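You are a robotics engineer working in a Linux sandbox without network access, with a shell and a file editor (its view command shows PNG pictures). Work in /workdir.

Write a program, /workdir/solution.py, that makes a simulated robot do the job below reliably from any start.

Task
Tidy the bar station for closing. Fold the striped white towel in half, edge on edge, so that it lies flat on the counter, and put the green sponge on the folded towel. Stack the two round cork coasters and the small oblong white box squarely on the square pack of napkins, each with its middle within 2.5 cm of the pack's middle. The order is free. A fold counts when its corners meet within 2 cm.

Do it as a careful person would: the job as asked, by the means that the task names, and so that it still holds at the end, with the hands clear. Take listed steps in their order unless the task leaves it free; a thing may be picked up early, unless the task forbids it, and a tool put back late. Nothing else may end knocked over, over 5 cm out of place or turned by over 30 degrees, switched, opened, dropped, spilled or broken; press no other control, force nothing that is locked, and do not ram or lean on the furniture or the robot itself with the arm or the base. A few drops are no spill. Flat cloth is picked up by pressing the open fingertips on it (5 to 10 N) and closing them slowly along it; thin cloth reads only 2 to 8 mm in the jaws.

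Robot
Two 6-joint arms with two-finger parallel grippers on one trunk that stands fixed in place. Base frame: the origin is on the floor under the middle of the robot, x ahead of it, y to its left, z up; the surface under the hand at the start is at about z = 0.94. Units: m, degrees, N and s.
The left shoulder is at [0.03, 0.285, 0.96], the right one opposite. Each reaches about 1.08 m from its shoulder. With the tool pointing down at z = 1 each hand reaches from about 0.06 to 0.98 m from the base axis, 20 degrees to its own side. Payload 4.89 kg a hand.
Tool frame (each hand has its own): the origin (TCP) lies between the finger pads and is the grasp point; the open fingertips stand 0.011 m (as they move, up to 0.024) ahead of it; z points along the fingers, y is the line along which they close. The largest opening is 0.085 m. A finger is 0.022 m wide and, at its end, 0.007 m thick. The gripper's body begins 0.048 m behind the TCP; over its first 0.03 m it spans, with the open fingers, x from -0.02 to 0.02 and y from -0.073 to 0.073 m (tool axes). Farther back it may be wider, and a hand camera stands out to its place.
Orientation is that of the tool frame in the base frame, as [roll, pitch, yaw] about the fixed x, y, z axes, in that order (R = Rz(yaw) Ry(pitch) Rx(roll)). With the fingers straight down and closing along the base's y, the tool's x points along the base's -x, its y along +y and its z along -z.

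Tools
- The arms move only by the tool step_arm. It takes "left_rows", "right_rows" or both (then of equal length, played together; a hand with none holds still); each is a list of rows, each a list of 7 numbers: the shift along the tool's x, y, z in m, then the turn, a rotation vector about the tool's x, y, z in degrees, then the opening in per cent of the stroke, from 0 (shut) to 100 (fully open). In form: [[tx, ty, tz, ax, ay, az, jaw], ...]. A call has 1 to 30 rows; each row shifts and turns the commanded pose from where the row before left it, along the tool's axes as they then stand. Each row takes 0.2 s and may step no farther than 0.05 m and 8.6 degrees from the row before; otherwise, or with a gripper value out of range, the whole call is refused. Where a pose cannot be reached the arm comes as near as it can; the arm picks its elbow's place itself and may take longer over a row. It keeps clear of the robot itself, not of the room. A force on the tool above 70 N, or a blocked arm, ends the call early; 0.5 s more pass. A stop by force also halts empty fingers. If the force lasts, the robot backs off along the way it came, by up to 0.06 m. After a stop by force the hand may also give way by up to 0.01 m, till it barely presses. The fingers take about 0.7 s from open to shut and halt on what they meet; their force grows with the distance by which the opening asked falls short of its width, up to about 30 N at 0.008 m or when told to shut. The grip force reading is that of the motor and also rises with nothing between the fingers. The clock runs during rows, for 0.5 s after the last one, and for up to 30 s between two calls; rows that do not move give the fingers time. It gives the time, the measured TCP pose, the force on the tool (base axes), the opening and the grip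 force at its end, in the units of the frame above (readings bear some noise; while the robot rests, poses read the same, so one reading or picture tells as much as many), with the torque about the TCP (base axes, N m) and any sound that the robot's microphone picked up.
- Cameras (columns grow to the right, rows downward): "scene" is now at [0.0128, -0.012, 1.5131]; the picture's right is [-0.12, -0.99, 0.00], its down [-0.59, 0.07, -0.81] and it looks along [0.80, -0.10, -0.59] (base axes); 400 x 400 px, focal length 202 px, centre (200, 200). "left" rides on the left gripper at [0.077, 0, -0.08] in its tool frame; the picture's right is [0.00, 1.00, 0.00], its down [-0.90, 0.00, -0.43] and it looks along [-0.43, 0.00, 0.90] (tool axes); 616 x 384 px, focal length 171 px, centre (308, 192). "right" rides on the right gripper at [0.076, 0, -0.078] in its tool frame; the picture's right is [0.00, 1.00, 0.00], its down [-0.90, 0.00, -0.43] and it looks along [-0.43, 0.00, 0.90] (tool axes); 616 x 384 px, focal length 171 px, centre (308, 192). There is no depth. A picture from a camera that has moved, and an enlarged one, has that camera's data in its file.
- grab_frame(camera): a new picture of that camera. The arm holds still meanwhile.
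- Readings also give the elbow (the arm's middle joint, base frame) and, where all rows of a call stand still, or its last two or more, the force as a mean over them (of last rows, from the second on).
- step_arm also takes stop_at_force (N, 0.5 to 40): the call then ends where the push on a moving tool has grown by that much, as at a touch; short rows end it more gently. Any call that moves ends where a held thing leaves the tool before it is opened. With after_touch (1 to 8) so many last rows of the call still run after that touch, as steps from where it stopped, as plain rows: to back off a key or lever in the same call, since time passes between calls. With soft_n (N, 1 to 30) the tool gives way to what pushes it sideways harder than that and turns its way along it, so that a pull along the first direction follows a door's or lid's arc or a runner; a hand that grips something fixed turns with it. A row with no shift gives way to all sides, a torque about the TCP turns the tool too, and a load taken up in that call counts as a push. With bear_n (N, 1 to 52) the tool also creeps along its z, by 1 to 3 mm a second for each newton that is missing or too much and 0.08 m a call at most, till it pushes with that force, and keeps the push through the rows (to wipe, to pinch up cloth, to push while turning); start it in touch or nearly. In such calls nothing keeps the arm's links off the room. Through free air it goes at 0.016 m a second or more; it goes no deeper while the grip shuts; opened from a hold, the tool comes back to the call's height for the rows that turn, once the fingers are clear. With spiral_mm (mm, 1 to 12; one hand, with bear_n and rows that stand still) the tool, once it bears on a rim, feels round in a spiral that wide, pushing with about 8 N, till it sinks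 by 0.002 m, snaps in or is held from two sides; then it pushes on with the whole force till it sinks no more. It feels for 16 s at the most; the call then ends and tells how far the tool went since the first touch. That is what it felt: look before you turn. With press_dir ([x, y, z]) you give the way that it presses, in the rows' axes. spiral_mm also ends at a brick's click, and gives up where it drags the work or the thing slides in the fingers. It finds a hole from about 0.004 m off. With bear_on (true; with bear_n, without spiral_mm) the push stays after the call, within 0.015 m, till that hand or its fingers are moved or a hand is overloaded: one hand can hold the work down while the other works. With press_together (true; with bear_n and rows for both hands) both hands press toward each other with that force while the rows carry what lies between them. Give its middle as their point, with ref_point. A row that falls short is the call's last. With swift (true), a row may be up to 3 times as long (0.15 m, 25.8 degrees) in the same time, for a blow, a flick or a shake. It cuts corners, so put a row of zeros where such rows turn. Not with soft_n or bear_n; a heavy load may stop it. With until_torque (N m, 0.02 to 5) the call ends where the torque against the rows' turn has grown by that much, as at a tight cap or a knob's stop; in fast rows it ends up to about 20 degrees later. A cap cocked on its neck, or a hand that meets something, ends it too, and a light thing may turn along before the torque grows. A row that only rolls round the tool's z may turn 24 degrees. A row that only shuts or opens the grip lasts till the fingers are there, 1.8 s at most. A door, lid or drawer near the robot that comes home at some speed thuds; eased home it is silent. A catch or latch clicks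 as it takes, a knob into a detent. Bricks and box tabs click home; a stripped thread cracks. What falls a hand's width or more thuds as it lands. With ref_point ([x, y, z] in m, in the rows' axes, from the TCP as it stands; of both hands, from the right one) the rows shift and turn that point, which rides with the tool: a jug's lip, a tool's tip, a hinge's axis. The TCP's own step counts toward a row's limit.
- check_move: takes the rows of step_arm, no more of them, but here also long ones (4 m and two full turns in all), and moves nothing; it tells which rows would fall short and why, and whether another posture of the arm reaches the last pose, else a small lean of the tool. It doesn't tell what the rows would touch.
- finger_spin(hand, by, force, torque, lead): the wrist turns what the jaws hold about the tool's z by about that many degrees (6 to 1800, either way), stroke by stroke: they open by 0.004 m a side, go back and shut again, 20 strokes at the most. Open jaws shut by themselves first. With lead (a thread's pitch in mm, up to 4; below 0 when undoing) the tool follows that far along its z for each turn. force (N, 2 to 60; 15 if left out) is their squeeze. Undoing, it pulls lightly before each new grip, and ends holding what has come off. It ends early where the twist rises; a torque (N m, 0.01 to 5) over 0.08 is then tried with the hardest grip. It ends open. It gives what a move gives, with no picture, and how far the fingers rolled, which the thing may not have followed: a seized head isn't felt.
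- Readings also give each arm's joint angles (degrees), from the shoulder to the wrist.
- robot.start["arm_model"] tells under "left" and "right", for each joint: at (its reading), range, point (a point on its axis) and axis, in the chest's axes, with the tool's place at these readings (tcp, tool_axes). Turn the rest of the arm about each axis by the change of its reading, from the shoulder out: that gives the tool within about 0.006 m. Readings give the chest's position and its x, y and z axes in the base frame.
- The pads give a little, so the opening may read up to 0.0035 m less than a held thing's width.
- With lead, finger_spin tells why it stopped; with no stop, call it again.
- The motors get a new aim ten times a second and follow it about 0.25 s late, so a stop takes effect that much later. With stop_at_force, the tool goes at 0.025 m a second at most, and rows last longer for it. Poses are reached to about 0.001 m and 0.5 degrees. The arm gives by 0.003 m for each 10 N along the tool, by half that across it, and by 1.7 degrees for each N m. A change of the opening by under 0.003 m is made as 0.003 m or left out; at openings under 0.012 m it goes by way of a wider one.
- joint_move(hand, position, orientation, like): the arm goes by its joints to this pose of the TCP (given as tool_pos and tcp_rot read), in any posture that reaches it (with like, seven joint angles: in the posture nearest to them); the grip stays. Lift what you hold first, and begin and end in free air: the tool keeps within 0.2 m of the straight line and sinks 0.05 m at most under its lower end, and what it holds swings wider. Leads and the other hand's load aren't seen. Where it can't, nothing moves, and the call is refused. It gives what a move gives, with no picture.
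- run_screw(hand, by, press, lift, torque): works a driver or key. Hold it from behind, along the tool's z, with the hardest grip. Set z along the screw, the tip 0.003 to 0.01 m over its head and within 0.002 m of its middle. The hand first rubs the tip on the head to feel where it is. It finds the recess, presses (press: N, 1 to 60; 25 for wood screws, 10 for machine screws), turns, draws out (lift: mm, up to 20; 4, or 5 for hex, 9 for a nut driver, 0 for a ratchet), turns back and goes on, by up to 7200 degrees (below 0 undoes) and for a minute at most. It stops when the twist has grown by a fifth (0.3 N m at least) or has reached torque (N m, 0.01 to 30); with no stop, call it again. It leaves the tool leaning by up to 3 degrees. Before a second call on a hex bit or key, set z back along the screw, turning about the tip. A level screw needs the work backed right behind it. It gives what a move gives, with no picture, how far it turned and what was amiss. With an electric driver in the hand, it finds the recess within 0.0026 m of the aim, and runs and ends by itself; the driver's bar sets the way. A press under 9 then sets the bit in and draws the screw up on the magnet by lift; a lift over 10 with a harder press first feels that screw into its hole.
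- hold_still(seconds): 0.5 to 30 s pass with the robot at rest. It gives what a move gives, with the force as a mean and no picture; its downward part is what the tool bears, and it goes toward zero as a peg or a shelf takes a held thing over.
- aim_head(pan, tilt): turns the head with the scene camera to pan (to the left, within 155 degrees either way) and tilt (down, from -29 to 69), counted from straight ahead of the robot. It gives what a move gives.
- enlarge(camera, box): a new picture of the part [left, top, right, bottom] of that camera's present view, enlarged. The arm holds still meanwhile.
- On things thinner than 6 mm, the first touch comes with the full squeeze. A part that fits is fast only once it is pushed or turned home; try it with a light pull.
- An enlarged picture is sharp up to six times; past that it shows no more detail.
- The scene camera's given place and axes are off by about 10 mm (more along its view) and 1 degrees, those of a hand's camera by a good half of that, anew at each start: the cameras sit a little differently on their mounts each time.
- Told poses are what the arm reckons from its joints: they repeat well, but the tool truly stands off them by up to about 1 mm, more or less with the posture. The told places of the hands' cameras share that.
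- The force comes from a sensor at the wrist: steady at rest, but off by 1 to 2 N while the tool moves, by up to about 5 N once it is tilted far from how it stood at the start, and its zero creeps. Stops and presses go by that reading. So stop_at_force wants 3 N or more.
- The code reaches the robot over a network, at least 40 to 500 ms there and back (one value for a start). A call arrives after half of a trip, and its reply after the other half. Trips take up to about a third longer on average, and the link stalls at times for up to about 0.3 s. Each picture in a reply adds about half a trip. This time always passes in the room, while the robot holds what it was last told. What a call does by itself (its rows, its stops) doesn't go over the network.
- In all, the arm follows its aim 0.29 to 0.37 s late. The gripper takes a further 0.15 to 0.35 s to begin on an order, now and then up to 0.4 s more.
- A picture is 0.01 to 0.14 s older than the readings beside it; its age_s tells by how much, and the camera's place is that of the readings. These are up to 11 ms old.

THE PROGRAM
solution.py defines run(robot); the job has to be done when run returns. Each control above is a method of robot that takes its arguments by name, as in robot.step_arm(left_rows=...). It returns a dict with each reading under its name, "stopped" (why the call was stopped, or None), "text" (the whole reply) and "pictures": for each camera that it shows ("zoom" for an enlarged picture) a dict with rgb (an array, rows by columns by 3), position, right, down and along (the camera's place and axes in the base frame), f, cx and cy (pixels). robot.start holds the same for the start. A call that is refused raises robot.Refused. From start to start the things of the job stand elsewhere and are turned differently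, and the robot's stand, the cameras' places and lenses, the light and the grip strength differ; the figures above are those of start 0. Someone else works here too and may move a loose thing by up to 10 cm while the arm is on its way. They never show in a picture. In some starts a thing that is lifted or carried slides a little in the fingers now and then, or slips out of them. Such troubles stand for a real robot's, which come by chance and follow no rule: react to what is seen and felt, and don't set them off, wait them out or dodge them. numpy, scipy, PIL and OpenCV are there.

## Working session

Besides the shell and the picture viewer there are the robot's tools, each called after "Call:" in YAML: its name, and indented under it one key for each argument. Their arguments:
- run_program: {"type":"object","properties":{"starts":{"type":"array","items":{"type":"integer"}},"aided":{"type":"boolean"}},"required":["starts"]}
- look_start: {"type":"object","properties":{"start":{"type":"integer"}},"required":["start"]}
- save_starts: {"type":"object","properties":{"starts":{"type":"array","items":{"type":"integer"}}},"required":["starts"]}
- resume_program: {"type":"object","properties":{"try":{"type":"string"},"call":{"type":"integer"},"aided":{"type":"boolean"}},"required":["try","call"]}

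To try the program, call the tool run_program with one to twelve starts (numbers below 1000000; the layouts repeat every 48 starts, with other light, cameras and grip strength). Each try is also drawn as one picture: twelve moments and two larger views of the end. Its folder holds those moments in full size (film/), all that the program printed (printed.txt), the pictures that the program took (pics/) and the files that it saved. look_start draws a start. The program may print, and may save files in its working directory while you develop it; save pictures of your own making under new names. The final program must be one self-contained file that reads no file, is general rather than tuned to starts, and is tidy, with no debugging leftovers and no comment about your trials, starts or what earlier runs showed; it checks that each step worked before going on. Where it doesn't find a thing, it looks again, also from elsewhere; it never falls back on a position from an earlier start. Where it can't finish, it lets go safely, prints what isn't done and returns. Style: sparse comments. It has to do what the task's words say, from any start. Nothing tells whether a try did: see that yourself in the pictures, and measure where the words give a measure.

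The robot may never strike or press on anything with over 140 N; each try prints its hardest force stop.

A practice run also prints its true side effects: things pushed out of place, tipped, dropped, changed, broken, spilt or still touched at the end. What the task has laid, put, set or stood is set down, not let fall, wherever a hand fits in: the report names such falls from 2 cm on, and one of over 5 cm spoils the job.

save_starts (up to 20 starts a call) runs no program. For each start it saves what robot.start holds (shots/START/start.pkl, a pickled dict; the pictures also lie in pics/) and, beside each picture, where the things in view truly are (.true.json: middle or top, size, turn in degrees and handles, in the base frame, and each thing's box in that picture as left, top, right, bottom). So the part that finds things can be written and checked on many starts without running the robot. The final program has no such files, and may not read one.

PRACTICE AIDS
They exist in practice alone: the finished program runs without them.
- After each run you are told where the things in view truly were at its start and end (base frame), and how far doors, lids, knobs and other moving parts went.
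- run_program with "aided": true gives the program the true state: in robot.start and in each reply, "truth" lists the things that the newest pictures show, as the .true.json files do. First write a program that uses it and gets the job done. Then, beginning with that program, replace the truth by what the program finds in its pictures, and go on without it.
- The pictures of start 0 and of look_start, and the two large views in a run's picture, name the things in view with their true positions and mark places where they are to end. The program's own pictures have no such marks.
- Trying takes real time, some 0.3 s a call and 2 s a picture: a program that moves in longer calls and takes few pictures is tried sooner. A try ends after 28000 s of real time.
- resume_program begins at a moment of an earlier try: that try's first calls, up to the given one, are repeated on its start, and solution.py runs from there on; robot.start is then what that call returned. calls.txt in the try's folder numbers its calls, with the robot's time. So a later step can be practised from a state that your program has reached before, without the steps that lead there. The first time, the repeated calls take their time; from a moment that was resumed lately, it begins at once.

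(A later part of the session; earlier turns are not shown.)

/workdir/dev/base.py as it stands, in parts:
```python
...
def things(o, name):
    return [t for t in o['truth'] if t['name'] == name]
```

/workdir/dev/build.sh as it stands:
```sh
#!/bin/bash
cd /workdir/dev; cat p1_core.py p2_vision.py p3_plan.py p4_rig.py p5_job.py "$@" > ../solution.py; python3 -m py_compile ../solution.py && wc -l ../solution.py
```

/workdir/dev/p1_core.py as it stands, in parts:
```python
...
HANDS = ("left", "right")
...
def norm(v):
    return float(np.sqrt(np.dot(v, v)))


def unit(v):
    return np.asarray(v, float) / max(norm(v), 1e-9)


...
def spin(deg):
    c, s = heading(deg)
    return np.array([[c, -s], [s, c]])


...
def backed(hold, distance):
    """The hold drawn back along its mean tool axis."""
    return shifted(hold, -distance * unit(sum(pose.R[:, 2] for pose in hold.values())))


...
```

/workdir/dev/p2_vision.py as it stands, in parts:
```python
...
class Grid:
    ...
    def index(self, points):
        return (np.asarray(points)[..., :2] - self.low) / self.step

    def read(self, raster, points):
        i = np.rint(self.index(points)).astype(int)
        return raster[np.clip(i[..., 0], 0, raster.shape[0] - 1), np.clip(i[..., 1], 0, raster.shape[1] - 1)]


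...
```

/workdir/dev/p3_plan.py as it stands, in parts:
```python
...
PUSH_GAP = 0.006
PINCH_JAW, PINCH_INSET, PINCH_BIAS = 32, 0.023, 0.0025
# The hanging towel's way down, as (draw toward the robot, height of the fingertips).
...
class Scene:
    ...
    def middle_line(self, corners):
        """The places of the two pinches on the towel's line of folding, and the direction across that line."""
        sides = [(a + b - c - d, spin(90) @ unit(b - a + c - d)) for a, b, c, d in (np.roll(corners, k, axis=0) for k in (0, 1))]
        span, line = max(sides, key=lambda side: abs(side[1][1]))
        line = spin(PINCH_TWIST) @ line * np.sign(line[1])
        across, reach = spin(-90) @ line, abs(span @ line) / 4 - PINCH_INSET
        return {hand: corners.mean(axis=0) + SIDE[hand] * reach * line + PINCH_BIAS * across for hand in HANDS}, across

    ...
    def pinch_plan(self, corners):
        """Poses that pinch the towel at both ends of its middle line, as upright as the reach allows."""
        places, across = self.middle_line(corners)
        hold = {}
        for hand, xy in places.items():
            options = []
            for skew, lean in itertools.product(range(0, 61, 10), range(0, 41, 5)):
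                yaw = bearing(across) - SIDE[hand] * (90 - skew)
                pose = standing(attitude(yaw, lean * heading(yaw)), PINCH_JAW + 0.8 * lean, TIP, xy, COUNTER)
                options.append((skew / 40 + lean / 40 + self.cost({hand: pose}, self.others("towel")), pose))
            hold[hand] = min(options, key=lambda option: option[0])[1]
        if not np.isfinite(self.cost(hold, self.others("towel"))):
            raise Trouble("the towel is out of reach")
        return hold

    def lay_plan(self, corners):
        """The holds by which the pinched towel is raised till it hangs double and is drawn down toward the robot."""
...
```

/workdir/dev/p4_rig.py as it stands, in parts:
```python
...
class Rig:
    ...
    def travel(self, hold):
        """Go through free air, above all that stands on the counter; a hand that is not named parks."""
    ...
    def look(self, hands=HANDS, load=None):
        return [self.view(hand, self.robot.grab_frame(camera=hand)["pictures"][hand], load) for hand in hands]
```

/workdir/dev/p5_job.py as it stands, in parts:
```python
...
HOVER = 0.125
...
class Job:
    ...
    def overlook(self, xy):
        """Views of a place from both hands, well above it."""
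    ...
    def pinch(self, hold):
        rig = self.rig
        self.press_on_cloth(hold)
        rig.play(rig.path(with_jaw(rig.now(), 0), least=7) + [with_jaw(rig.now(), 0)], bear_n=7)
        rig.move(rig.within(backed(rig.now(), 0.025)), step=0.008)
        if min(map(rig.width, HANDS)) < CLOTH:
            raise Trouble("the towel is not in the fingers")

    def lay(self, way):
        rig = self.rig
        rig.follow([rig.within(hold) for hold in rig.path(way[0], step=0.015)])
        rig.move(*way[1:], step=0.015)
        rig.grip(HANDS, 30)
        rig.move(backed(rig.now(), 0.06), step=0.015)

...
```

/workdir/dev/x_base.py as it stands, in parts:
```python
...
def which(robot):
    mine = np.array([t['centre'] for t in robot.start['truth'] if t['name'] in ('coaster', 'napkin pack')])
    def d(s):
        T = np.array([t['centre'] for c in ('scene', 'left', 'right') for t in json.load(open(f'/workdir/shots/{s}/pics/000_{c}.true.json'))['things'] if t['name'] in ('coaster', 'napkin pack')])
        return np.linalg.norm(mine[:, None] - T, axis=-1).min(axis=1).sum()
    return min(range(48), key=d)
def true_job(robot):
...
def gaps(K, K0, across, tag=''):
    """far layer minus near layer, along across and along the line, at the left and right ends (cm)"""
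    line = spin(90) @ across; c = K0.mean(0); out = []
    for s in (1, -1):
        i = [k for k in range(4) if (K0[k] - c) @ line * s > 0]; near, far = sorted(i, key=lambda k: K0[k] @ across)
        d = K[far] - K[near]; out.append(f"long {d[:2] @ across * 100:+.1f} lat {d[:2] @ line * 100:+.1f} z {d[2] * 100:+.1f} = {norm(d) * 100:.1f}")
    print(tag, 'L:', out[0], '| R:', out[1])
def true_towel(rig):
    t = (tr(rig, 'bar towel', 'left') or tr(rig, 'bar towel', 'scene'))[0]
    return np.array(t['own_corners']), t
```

```bash
cd /workdir/dev; cat p5_job.py
```

```text
# ---------------------------------------------------------------- the job

NAMES = {"first coaster": "coaster", "second coaster": "coaster", "pack": "pack", "box": "box", "sponge": "sponge"}
# Stations of the left hand as (place, yaw, forward lean); the right hand mirrors them.
SWEEPS = ((((0.5, 0.22, 1.22), 0, 0), ((0.62, 0.24, 1.2), -90, 0), ((0.81, 0.2, 1.14), -60, 22), ((0.75, 0.24, 1.18), 0, 12),
           ((0.62, 0.17, 1.18), 75, 0)),
          (((0.48, 0.32, 1.2), -45, 0), ((0.7, 0.14, 1.14), -20, 5), ((0.9, 0.26, 1.12), -90, 30), ((0.86, 0.14, 1.12), -80, 28)))
SEEN = 0.46
HOVER = 0.125
CLAMP = 10
CLOTH = 0.0008


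@dataclass
class Load:
    """A thing in the hands, as it and they stood when it was taken, and the clamp force read before that."""
    name: str
    thing: Thing
    hold: dict
    rest: float


class Job:
    def __init__(self, robot):
        self.rig = Rig(robot)
        self.scene, self.things, self.corners = None, {}, None
        self.stack = ["pack"]
        self.load = None

    # ------------------------------------------------------------ looking

    def sweep(self, stations):
        views = []
        for (x, y, z), yaw, lean in stations:
            self.rig.travel({hand: Pose(np.array([x, SIDE[hand] * y, z]), attitude(SIDE[hand] * yaw, (lean, 0))) for hand in HANDS})
            views += self.rig.look()
        return views

    def see_towel(self, views, expected=None):
        outline = cloth_outline(views, [t for t in self.things.values() if t.kind != "towel" and t.kind != "sponge"], expected)
        if outline is None:
            raise Trouble("the towel is not to be seen")
        centre, size, yaw = cv2.minAreaRect(outline.astype(np.float32))
        self.things["towel"] = Thing("towel", np.array(centre), yaw, size=(*size, 0.006))
        self.corners = quadrangle(outline)

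    def identify(self, views, reach, least):
        """Name the best supported finds that do not overlap; gives them with their single fits."""
        self.things.clear()
        self.see_towel(views)
        allowed = self.things["towel"].outside(AREA.xy) > 0.015
        finds = [refine(views, guess, reach) for kind in SIZE for guess in candidates(views, kind, COUNTER, allowed)]
        marks = []
        for thing, support, fits in sorted(finds, key=lambda find: -find[1]):
            names = [name for name, kind in NAMES.items() if kind == thing.kind and name not in self.things]
            if names and support > least and all(other.outside(thing.xy) > 0.02 for other, _ in marks):
                self.things[names[0]] = thing
                marks.append((thing, fits))
        return marks

    def survey(self):
        cameras, views = list(self.rig.cameras.values()), []
        for stations in SWEEPS:
            views += self.sweep(stations)
            for camera in cameras:
                camera.balance([view for view in views if view.camera is camera])
            marks = self.identify(views, 0.018, 0.42)
            calibrate(marks, cameras)
            calibrate([(thing, refine(views, thing, 0.014)[2]) for thing, _ in marks], cameras)
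            if len(self.identify(views, 0.009, SEEN)) == len(NAMES):
                self.see_towel(views)
                self.scene = Scene(self.rig.arms, self.things, clutter_map(views, self.things.values()))
                return
        raise Trouble("not found: " + ", ".join(name for name in NAMES if name not in self.things))

    def spot(self, name, views, radius=0.13, anywhere=False):
        """Update the thing's place from these views; tells whether they show it."""
        thing = self.things[name]
        finds = [refine(views, thing, 0.012)[:2]]
        near = np.linalg.norm(AREA.xy - thing.xy, axis=-1) < radius
        levels = [(thing.foot, near)]
        if anywhere and name not in self.stack:
            bases = [self.things[base] for base in ("towel", self.stack[-1])]
            levels = [(COUNTER, near)] + [(base.top, near & (base.outside(AREA.xy) < 0)) for base in bases]
        for foot, allowed in levels:
            for other in self.scene.others(name, *self.stack * (name in self.stack)):
                if other.top > foot + 0.002:
                    allowed = allowed & (other.outside(AREA.xy) > 0.015 * (other.kind != "towel"))
            if allowed.any():
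                finds += [refine(views, guess, 0.008)[:2] for guess in candidates(views, thing.kind, foot, allowed)[:3]]
        found, support = max(finds, key=lambda find: find[1] - 0.5 * min(norm(find[0].xy - thing.xy), 0.1))
        if support < SEEN:
            return False
        found = refine(views, found, 0.004)[0]
        for below in self.stack[:-1] * (name in self.stack):
            self.things[below] = replace(self.things[below], xy=self.things[below].xy + found.xy - thing.xy)
        self.things[name] = replace(found, yaw=thing.yaw + wrap(found.yaw - thing.yaw, 90 if thing.kind == "pack" else 180))
        return True

    def overlook(self, xy):
        """Views of a place from both hands, well above it."""
        hold = {}
        for hand in HANDS:
            place = at(np.clip(xy, (0.42, -0.3), (1.0, 0.3)) + (0, SIDE[hand] * 0.13), 1.17)
            lean = np.interp(norm(place[:2] - self.rig.arms[hand].base[:2]), (0.7, 0.95), (0, 35))
            hold[hand] = Pose(place, attitude(-90 * SIDE[hand], (lean, 0)))
        self.rig.travel(self.rig.within(hold))
        return self.rig.look()

    def find(self, name, hands=()):
        """Look for the thing from where the hands are, then from above, then all over the counter."""
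        if hands and self.spot(name, self.rig.look(hands)):
            return
        views = self.overlook(self.things[name].xy)
        if self.spot(name, views, 0.2, True):
            return
        for stations in SWEEPS:
            views += self.sweep(stations)
            if self.spot(name, views, 2, True):
                return
        raise Trouble(f"the {name} is not to be found")

    # ------------------------------------------------------------ the towel

    def find_towel(self):
        for _ in range(2):
            before = self.things["towel"].xy
            self.see_towel(self.overlook(before))
            if norm(self.things["towel"].xy - before) < 0.05:
                return

    def folded(self):
        return min(self.things["towel"].size[:2]) < 0.62 * max(self.things["towel"].size[:2])

    def hover_over_towel(self, hold):
        """Go above the hold; tells whether the towel still lies as it was seen."""
        before = self.corners
        self.rig.travel(with_jaw(backed(hold, HOVER), 100))
        self.see_towel(self.rig.look(), self.things["towel"])
        if np.linalg.norm(before[:, None] - self.corners, axis=-1).min(axis=1).max() < 0.012:
            return True
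        self.find_towel()
        return False

    def fold(self):
        for _ in range(8):
            if self.folded():
                return
            pull = self.scene.pull_plan(self.corners)
            if not self.hover_over_towel(pull[0] if pull else self.scene.pinch_plan(self.corners)):
                continue
            if pull:
                self.drag(*pull)
            else:
                way = self.scene.lay_plan(self.corners)
                self.pinch(self.scene.pinch_plan(self.corners))
                self.lay(way)
            self.find_towel()
        raise Trouble("the towel would not fold")

    def press_on_cloth(self, hold):
        self.rig.move(backed(hold, 0.05), shifted(hold, 0.02 * UP), step=0.02)
        if self.rig.touch_down(hold, 0.004) > 0.012:
            raise Trouble("something lies on the towel")
        self.rig.play([self.rig.now(hold)] * 3, bear_n=7)

    def drag(self, hold, shift):
        rig = self.rig
        self.press_on_cloth(hold)
        rig.play(rig.path(shifted(rig.now(hold), at(shift)), step=0.012), bear_n=6)
        self.things["towel"] = replace(self.things["towel"], xy=self.things["towel"].xy + shift)
        rig.move(rig.within(backed(rig.now(hold), 0.06)), step=0.02)

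    def pinch(self, hold):
        rig = self.rig
        self.press_on_cloth(hold)
        rig.play(rig.path(with_jaw(rig.now(), 0), least=7) + [with_jaw(rig.now(), 0)], bear_n=7)
        rig.move(rig.within(backed(rig.now(), 0.025)), step=0.008)
        if min(map(rig.width, HANDS)) < CLOTH:
            raise Trouble("the towel is not in the fingers")

    def lay(self, way):
        rig = self.rig
        rig.follow([rig.within(hold) for hold in rig.path(way[0], step=0.015)])
        rig.move(*way[1:], step=0.015)
        rig.grip(HANDS, 30)
        rig.move(backed(rig.now(), 0.06), step=0.015)

    # ------------------------------------------------------------ carrying and pushing

    def bring(self, name, goals, base):
        """Take the thing to one of the goals, by pushes or by a halt on the way where the reach demands it."""
        for _ in range(14):
            thing = self.things[name]
            plan = self.scene.carrier(name, goals(), base)
            carry = direct = plan(thing.xy, FAIR)
            if not carry and thing.kind != "coaster":
                carry = self.scene.relay(name, goals(), base)
            push = None if carry else self.scene.push_plan(name, plan)
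            if not carry and not push and not (carry := (direct := plan(thing.xy))):
                raise Trouble(f"there is no way to take the {name}")
            hold = shifted(push[0], -PUSH_GAP * at(push[1])) if push else carry[1]
            self.rig.travel(with_jaw(backed(hold if push else loosened(hold), HOVER), 100))
            self.find(name, list(hold))
            seen = self.things[name]
            hold, moved = carried(hold, thing, seen), norm(seen.xy - thing.xy)
            if moved > 0.015 or abs(seen.yaw - thing.yaw) > 10 or self.rig.miss(backed(hold, HOVER)) > 0.06:
                continue
            if moved > 0.003 and not np.isfinite(self.scene.cost(hold if push else loosened(hold), ())):
                continue
            if push:
                self.push(name, hold, *push[1:])
            else:
                self.carry(name, hold, carry[2], base if direct else ())
                if direct:
                    return
        raise Trouble(f"the {name} would not come to its place")

    def descend(self, hold, clear=0.0):
        self.rig.move(backed(hold, 0.05), least=4)
        if self.rig.feel(shifted(hold, clear * UP)) > 0.003:
            raise Trouble("the fingers met something on their way down")

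    def withdraw(self, hands):
        now = self.rig.now(hands)
        self.rig.move(backed(now, 0.03), backed(now, 0.06), with_jaw(self.rig.within(backed(now, HOVER)), 100), step=0.018)

    def push(self, name, hold, way, length):
        self.descend(hold)
        end = shifted(hold, at((length + PUSH_GAP) * way))
        self.rig.play(self.rig.path(end, step=0.005), stop_at_force=12)
        self.things[name] = replace(self.things[name], xy=self.things[name].xy + (length - self.rig.miss(end)) * way)
        self.rig.move(self.rig.within(shifted(self.rig.now(hold), at(-0.003 * way))), least=2)
        self.withdraw(list(hold))
        self.find(name, list(hold))

    def take(self, name, hold):
        rig, thing = self.rig, self.things[name]
        if thing.kind == "coaster":
            self.descend(loosened(hold), 0.003)
            rest = rig.clamp_force()
            if rig.touch_down(loosened(hold), 0.002) > 0.003:
                raise Trouble("the fingers met something on their way down")
            rig.move(loosened(rig.now(), -0.008), least=3)
            self.clamp()
        else:
            self.descend(loosened(hold))
            hand, = hold
            rig.grip(hold, hold[hand].jaw - 10, 6)
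            thing, rest = aligned(thing, hold), 0
        self.load = Load(name, thing, rig.now(hold), rest)

    def clamp(self):
        self.rig.play([self.rig.now()] * 5, bear_n=CLAMP, press_together=True)

    def held(self):
        """The load where it is now."""
        return borne(self.load.hold, self.load.thing, self.rig.now(self.load.hold))

    def holding(self):
        rig, load = self.rig, self.load
        if len(load.hold) == 2:
            return rig.clamp_force() - load.rest > 0.25 * CLAMP
        hand, = load.hold
        return rig.width(hand) > STROKE * rig.jaw[hand] / 100 + 0.002

    def check_hold(self):
        if not self.holding():
            raise Trouble(f"the {self.load.name} is not in the fingers")
        if len(self.load.hold) == 2 and self.rig.clamp_force() - self.load.rest < 0.7 * CLAMP:
            self.clamp()

    def ferry(self, goal, short=0.0):
        """Move the load, low over what stands between, to above the goal, or to so far short of it."""
        rig, thing, hold = self.rig, self.held(), self.rig.now(self.load.hold)
        share = max(0, 1 - short / max(norm(goal.xy - thing.xy), 1e-6))
        shift, turn = share * (goal.xy - thing.xy), share * (goal.yaw - thing.yaw)
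        count = int(max(norm(shift) / 0.018, abs(turn) / (2 if len(hold) == 2 else 7))) + 1
        stages = [replace(thing, xy=thing.xy + t * shift, yaw=thing.yaw + t * turn) for t in np.linspace(0, 1, count + 1)]
        others = self.scene.others(self.load.name)
        holds = [rig.within(self.scene.raised(carried(hold, thing, stage), stage, others)) for stage in stages]
        rig.follow(rig.path(shifted(hold, 0.004 * UP), *holds, step=0.02))
        self.check_hold()

    def set_down(self, goal):
        rig, hands = self.rig, list(self.load.hold)
        self.ferry(goal)
        for _ in range(3):
            rig.feel(shifted(rig.now(hands), UP * (goal.foot - 0.008 - self.held().foot)), 3 + len(hands) / 2)
            if self.held().foot < goal.foot + 0.005:
                break
        if not self.rig.state["stopped"] and goal.foot > COUNTER + 0.02:
            raise Trouble(f"nothing bears the {self.load.name}")
        self.release(goal.foot)

    def release(self, foot):
        rig, hands = self.rig, list(self.load.hold)
        self.things[self.load.name], self.load = replace(self.held(), foot=foot), None
        if len(hands) == 2:
            rig.move(loosened(rig.now(), 0.004), loosened(rig.now(), 0.011), least=2)
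        else:
            rig.grip(hands, 100)
        self.withdraw(hands)

    def carry(self, name, hold, goal, base):
        self.take(name, hold)
        if base == self.stack:
            self.ferry(goal, 0.16)
            before = self.things["pack"]
            self.spot(base[-1], self.rig.look(list(hold), self.held()))
            if norm(self.things["pack"].xy - before.xy) > 0.012:
                raise Trouble("the pack has been moved")
        self.set_down(goal)
        self.find(name, list(hold))

    # ------------------------------------------------------------ the sponge and the stack

    def lay_sponge(self):
        def goals():
            towel = self.things["towel"]
            yaw = towel.yaw + 90 * (towel.size[1] > towel.size[0])
            return [(abs(wrap(turn, 180)) / 100, Thing("sponge", towel.xy, yaw + turn, towel.top)) for turn in range(-180, 180, 15)]

        if not self.folded():
            raise Trouble("the towel is not folded")
        for _ in range(3):
            if self.things["towel"].outside(self.things["sponge"].xy) < -0.045:
                return
            self.bring("sponge", goals, ["towel"])
        raise Trouble("the sponge would not stay on the towel")

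    def pile(self):
        for _ in range(8):
            left = [name for name in NAMES if name != "sponge" and name not in self.stack]
            if not left:
                return
            name = min(left, key=lambda n: (self.things[n].foot < COUNTER + 0.03, n == "box", norm(self.things[n].xy - self.things["pack"].xy)))

            def goals():
                pack, foot = self.things["pack"], self.things[self.stack[-1]].top
                if name == "box":
                    return [((skew / 12) ** 2, Thing("box", pack.xy, pack.yaw + side + skew, foot))
                            for skew in (0, 8, -8, 16, -16) for side in (0, 90, 180, 270)]
                return [(0, Thing("coaster", pack.xy, self.things[name].yaw + turn, foot)) for turn in sorted(range(-50, 51, 10), key=abs)]

            if self.stack == ["pack"] and self.things[name].foot < COUNTER + 0.03:
                self.find("pack")
            self.bring(name, goals, self.stack)
            if self.things[name].foot > COUNTER + 0.03 and norm(self.things[name].xy - self.things["pack"].xy) < 0.015:
                self.stack.append(name)
        raise Trouble("the stack is not complete")

    # ------------------------------------------------------------ recovery

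    def let_go(self):
        """Put down what is held, where it was taken, and bring the hands up."""
        rig = self.rig
        if self.load and self.holding():
            with suppress(Trouble):
                self.set_down(self.load.thing)
        if self.load:
            with suppress(Trouble):
                self.release(COUNTER)
        for hand in HANDS:
            if rig.jaw[hand] == 0 and rig.width(hand) > CLOTH:
                with suppress(Trouble):
                    rig.feel({hand: rig.pose(hand).shifted(UP * (COUNTER + 0.015 - rig.pose(hand).lowest))})
                    rig.grip([hand], 30)
        if low := [hand for hand in HANDS if rig.pose(hand).lowest < COUNTER + 0.09]:
            with suppress(Trouble):
                self.withdraw(low)

    def persist(self, step, tries=5):
        for _ in range(tries):
            try:
                step()
                return True
            except Trouble as trouble:
                print("Trouble:", trouble)
                self.let_go()
        return False


def run(robot):
    job = Job(robot)
    if not job.persist(job.survey, 2):
        print("Not done: nothing was tidied.")
        return
    for step, words in ((job.fold, "the towel is not folded"), (job.lay_sponge, "the sponge is not on the folded towel"),
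                        (job.pile, "the stack on the napkins is not complete")):
        if not job.persist(step):
            print(f"Not done: {words}.")
    job.persist(lambda: job.rig.travel({}), 2)
```

```bash
cd /workdir/dev; cat x_base.py; echo ------; cat x5.py; echo ------; cat x4.py; echo -----; cat t9.py; echo ----; cat t13.py; echo ----; cat truth.py; ls ../runs | tail -30; nproc
```

```text
# ======== experiment helpers
import pickle, time
np.set_printoptions(precision=3, suppress=True, linewidth=200)
class Wrap:
    def __init__(s, r):
        s.r = r; s.Refused = r.Refused
        s.start = dict(pickle.load(open('/workdir/shots/0/start.pkl', 'rb')), **r.start)
    def __getattr__(s, n): return getattr(s.r, n)
def mkrig(robot):
    rig = Rig(Wrap(robot))
    for h in HANDS: rig.jaw[h] = min(100, 100 * rig.width(h) / STROKE) if rig.width(h) > 0.01 else 0
    return rig
def tr(rig, name, cam='left'):
    o = rig.robot.grab_frame(camera=cam)
    return [t for t in o['truth'] if t['name'] == name]
def tw(rig, tag, cam='left'):
    t = tr(rig, 'bar towel', cam) or tr(rig, 'bar towel', 'scene')
    K = np.array(t[0]['own_corners'])
    d = np.linalg.norm(K[:, None] - K, axis=-1) + np.eye(4)
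    print(tag, f"t={rig.state['time']:.0f}", K.tolist(), t[0]['top_z'], 'gap', np.round(np.sort(d.min(axis=1))[[0, 3]] * 100, 1), [round(rig.width(h) * 1000, 1) for h in HANDS])
    return K
def st(rig, tag, hands=HANDS):
    o = rig.state
    print(tag, f"t={o['time']:.1f}", *[f"{h[0]}{np.array(o[h+'_tool_pos'])} F{np.array(o[h+'_force'])} w{o[h+'_grip_width']*1000:.1f}" for h in hands], (o['stopped'] or '')[:80])
import json
def which(robot):
    mine = np.array([t['centre'] for t in robot.start['truth'] if t['name'] in ('coaster', 'napkin pack')])
    def d(s):
        T = np.array([t['centre'] for c in ('scene', 'left', 'right') for t in json.load(open(f'/workdir/shots/{s}/pics/000_{c}.true.json'))['things'] if t['name'] in ('coaster', 'napkin pack')])
        return np.linalg.norm(mine[:, None] - T, axis=-1).min(axis=1).sum()
    return min(range(48), key=d)
def true_job(robot):
    job = Job(robot); T = robot.start['truth']; names = iter(('first coaster', 'second coaster')); seen = set()
    for t in T:
        k = {'coaster': 'coaster', 'napkin pack': 'pack', 'cocktail pick box': 'box', 'sponge': 'sponge'}.get(t['name'])
        if k and tuple(t['centre']) not in seen:
            seen.add(tuple(t['centre']))
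            if k == 'sponge':
                c = np.array(t['corners'])[:, :2]; yaw = bearing(max(c[1] - c[0], c[2] - c[1], key=norm))
            else: yaw = t['yaw'] + (90 if k == 'box' else 0)
            job.things[next(names) if k == 'coaster' else k] = Thing(k, np.array(t['centre'][:2]), yaw)
        if t['name'] == 'bar towel':
            job.corners = np.array(t['own_corners'])[:, :2]
            centre, size, yaw = cv2.minAreaRect(job.corners.astype(np.float32))
            job.things['towel'] = Thing('towel', np.array(centre), yaw, size=(*size, 0.006))
    job.scene = Scene(job.rig.arms, job.things, np.pad(np.zeros(np.subtract(AREA.xy.shape[:2], 2), bool), 1, constant_values=True))
    return job
def gaps(K, K0, across, tag=''):
    """far layer minus near layer, along across and along the line, at the left and right ends (cm)"""
    line = spin(90) @ across; c = K0.mean(0); out = []
    for s in (1, -1):
        i = [k for k in range(4) if (K0[k] - c) @ line * s > 0]; near, far = sorted(i, key=lambda k: K0[k] @ across)
        d = K[far] - K[near]; out.append(f"long {d[:2] @ across * 100:+.1f} lat {d[:2] @ line * 100:+.1f} z {d[2] * 100:+.1f} = {norm(d) * 100:.1f}")
    print(tag, 'L:', out[0], '| R:', out[1])
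def true_towel(rig):
    t = (tr(rig, 'bar towel', 'left') or tr(rig, 'bar towel', 'scene'))[0]
    return np.array(t['own_corners']), t
------
def run(robot):
    global PINCH_TWIST, PINCH_BIAS, PINCH_JAW
    s = which(robot)
    PINCH_TWIST = 0.7
    PINCH_JAW, PINCH_BIAS = dict(zip((1,2,3,4,5,6,7,8,9,11,12,13), [(j, b / 1000 - 0.0005) for j, b in [*itertools.product((24, 42), (-7.5, -4.5, 4.5, 7.5)), *itertools.product((19, 47), (-6, 6))]]))[s]
    job = true_job(robot); rig = job.rig; K0 = job.corners
    hold = job.scene.pinch_plan(K0); way = job.scene.lay_plan(K0); across = job.scene.middle_line(K0)[1]
    rig.travel(backed(hold, HOVER)); job.pinch(hold)
    follow = rig.follow; n = [0]
    def f(*a, **k):
        follow(*a, **k); n[0] += 1
        if n[0] == 1: gaps(true_towel(rig)[0], K0, across, f'jaw {PINCH_JAW} {PINCH_TWIST} {PINCH_BIAS:.4f} hang w {[rig.width(h) for h in HANDS]}')
    rig.follow = f
    job.lay(way); job.overlook(job.things['towel'].xy)
    K, t = true_towel(rig); gaps(K, K0, across, f"END top {t['top_z']}")
------
Job.fold = lambda self: None
Job.lay_sponge = lambda self: None
-----
from lib import *
import sys
def world(i):
    T=truth(i); L=true_things(T); K=true_towel(T)
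    if i==23: L.append(Thing('sponge',np.array([1.03,0.385]),-10))
    a=bearing(K[1]-K[0])+90; c=K.mean(0); R=spin(a); uv=(AREA.xy-c)@R; u,v=uv[...,0],uv[...,1]
    cl=((abs(u-.154)<.1)&(abs(v+.519)<.1))|((v<-.63)&(u>-.07)&(u<.33))
    th={t.kind:t for t in L if t.kind!='coaster'}
    for k,t in enumerate(t for t in L if t.kind=='coaster'): th[f'coaster {k}']=t
    th['towel']=Thing('towel',c,a,size=(0.284,0.301,0.004))
    sc=Scene({h:Arm(start(i),h) for h in HANDS},th,cl)
    tall=[(c+R@[.236,-.754],.046,1.247),(c+R@[.1,-.739],.045,1.041)]
    return sc,tall
def tallgap(sc,tall,hold):
    g=1
    for h,p in hold.items():
        c,r=sc.arms[h].spheres(p)
        for xy,rad,top in tall: g=min(g,(np.hypot(np.maximum(np.linalg.norm(c[:,:2]-xy,axis=1)-rad,-1),np.maximum(c[:,2]-top,0))-r).min())
    return g
def desc(sc,hold):
    return '+'.join(f'{h[0]}{yaw_and_lean(p.R)[0]:.0f}/{norm(yaw_and_lean(p.R)[1]):.0f}' for h,p in list(hold.items())[:1])
def do(sc,tall,name,goals,base):
    o=''
    for it in range(8):
        t=sc.things[name]; plan=sc.carrier(name,goals,base); f=plan(t.xy,FAIR)
        if not f and t.kind!='coaster':
            f=sc.relay(name,goals,base)
            if f: o+=f'relay({f[0]:.1f} {desc(sc,f[1])}) '; sc.things[name]=f[2]; continue
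        if not f:
            p=sc.push_plan(name,plan)
            if p:
                o+=f'push({desc(sc,p[0])} {bearing(p[1]):.0f} {p[2]*100:.0f}'+(f' G{g*100:.0f}' if (g:=tallgap(sc,tall,p[0]))<.05 else '')+') '; sc.things[name]=replace(t,xy=t.xy+p[1]*p[2]); continue
            f=plan(t.xy)
        if not f: return o+'FAIL'
        g=min(tallgap(sc,tall,loosened(f[1])),tallgap(sc,tall,carried(f[1],t,f[2])))
        sc.things[name]=f[2]
        return o+f'{f[0]:.1f} {desc(sc,f[1])}'+(f' G{g*100:.0f}' if g<.05 else '')
    return o+'LOOP'
if __name__=='__main__':
  for i in (map(int,sys.argv[1:]) if sys.argv[1:] else range(48)):
    sc,tall=world(i); t0=time.time(); th=sc.things; tw=th['towel']
    c=tw.xy-[0.07,0] if tw.xy[0]>0.8 else tw.xy
    th['towel']=replace(tw,xy=c,size=(0.145,0.3,0.008)); pk=th['pack']
    o=[do(sc,tall,'sponge',[(abs(wrap(y,180))/200,Thing('sponge',c,tw.yaw+90+y,COUNTER+.005)) for y in sorted(range(-180,180,15),key=lambda y:abs(wrap(y,180)))],['towel'])]
    base=['pack']
    for n in sorted(('coaster 0','coaster 1'),key=lambda n:norm(th[n].xy-pk.xy)):
        o.append(do(sc,tall,n,[(0,Thing('coaster',pk.xy,th[n].yaw+y,th[base[-1]].top)) for y in sorted(range(-50,51,10),key=abs)],base)); base=base+[n]
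    o.append(do(sc,tall,'box',[((d/12)**2,Thing('box',pk.xy,pk.yaw+y+d,pk.top+.012)) for d in(0,8,-8,16,-16) for y in(0,90,180,270)],base))
    print(i,' | '.join(o),f'{time.time()-t0:.0f}s',flush=True)
----
from t9 import *
for i in (map(int,sys.argv[1:]) if sys.argv[1:] else range(48)):
    sc,tall=world(i); t0=time.time(); K=true_towel(truth(i)); o=''
    p=sc.pull_plan(K)
    if p:
        o+=f'pull {p[1]} '+' '.join(f'{norm(yaw_and_lean(q.R)[1]):.0f}' for q in p[0].values()); K=K+p[1]; sc.things['towel']=replace(sc.things['towel'],xy=K.mean(0))
    h=sc.pinch_plan(K); w=sc.lay_plan(K)
    print(i,K.mean(0),o,'pinch',[f'{yaw_and_lean(q.R)[0]:.0f}/{norm(yaw_and_lean(q.R)[1]):.0f} s{sc.arms[k].solve(q)[0]*100:.1f}' for k,q in h.items()],f"lay lean {norm(yaw_and_lean(w[0]['left'].R)[1]):.0f} ahead {(w[0]['left'].place(TIP)[0]+w[0]['right'].place(TIP)[0])/2-K.mean(0)[0]:.3f} cost {sc.cost(w[0],sc.others('towel')):.1f} {sc.cost(w[-1],sc.others('towel')):.1f} {time.time()-t0:.1f}s")
----
import json,pickle,numpy as np
def truth(i):
    th={}
    for c in ['scene','left','right']:
        for t in json.load(open(f'/workdir/shots/{i}/pics/000_{c}.true.json'))['things']:
            th[(t['name'],tuple(t.get('centre',t.get('top',[]))))]=t
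    return list(th.values())
def start(i): return pickle.load(open(f'/workdir/shots/{i}/start.pkl','rb'))
021_start24
021_start30
021_start37
021_start39
021_start45
021_start7
022_start1
022_start11
022_start12
022_start13
022_start2
022_start3
022_start4
022_start5
022_start6
022_start7
022_start8
022_start9
023_start1
023_start11
023_start12
023_start13
023_start2
023_start3
023_start4
023_start5
023_start6
023_start7
023_start8
023_start9
2
```

```bash
cd /workdir/dev; cp p3_plan.py old/p3_b.py; cp p5_job.py old/p5_b.py; cp p2_vision.py old/p2_b.py; cp p4_rig.py old/p4_b.py
python3 - <<'E'
s=open('p3_plan.py').read()
old=s[s.index("        sides = [(a + b - c - d, spin(90)"):s.index("        return {hand: corners.mean(axis=0)")]
new='''        spans = [(a + b - c - d) / 2 for a, b, c, d in (np.roll(corners, k, axis=0) for k in (0, 1))]
        depth, width = sorted(spans, key=lambda span: abs(unit(span)[1]))
        line = unit(unit(width) * np.sign(width[1]) + spin(90) @ unit(depth) * np.sign(depth[0]))
        across, reach = spin(-90) @ line, norm(width) / 2 - PINCH_INSET
'''
s=s.replace(old,new).replace("PINCH_TWIST = 0\n","").replace("= 32, 0.023, 0.0025","= 42, 0.023, 0.001").replace("PINCH_JAW + 0.8 * lean","PINCH_JAW + 0.25 * lean")
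open('p3_plan.py','w').write(s)
E
cat > x5.py <<'E'
def run(robot):
    global PINCH_BIAS, PINCH_JAW
    s = which(robot)
    PINCH_JAW, PINCH_BIAS = dict(zip((1,2,3,4,5,6,7,8,9,11,12,13), [(j, b / 1000) for j, b in [*itertools.product((38, 42), (-3.5, -1.5, 0.5, 2.5, 5.5)), (45, -2), (45, 2)]]))[s]
    job = true_job(robot); rig = job.rig; K0 = job.corners
    hold = job.scene.pinch_plan(K0); way = job.scene.lay_plan(K0); across = job.scene.middle_line(K0)[1]
    rig.travel(backed(hold, HOVER)); job.pinch(hold)
    follow = rig.follow; n = [0]
    def f(*a, **k):
        follow(*a, **k); n[0] += 1
        if n[0] == 1:
            gaps(true_towel(rig)[0], K0, across, f'jaw {PINCH_JAW} {PINCH_BIAS:.4f} hang w {[rig.width(h) for h in HANDS]}')
            rig.look()
    rig.follow = f
    job.lay(way); job.overlook(job.things['towel'].xy)
    K, t = true_towel(rig); gaps(K, K0, across, f"END top {t['top_z']}")
E
./build.sh x_base.py x5.py
```

```text
1389 ../solution.py
```

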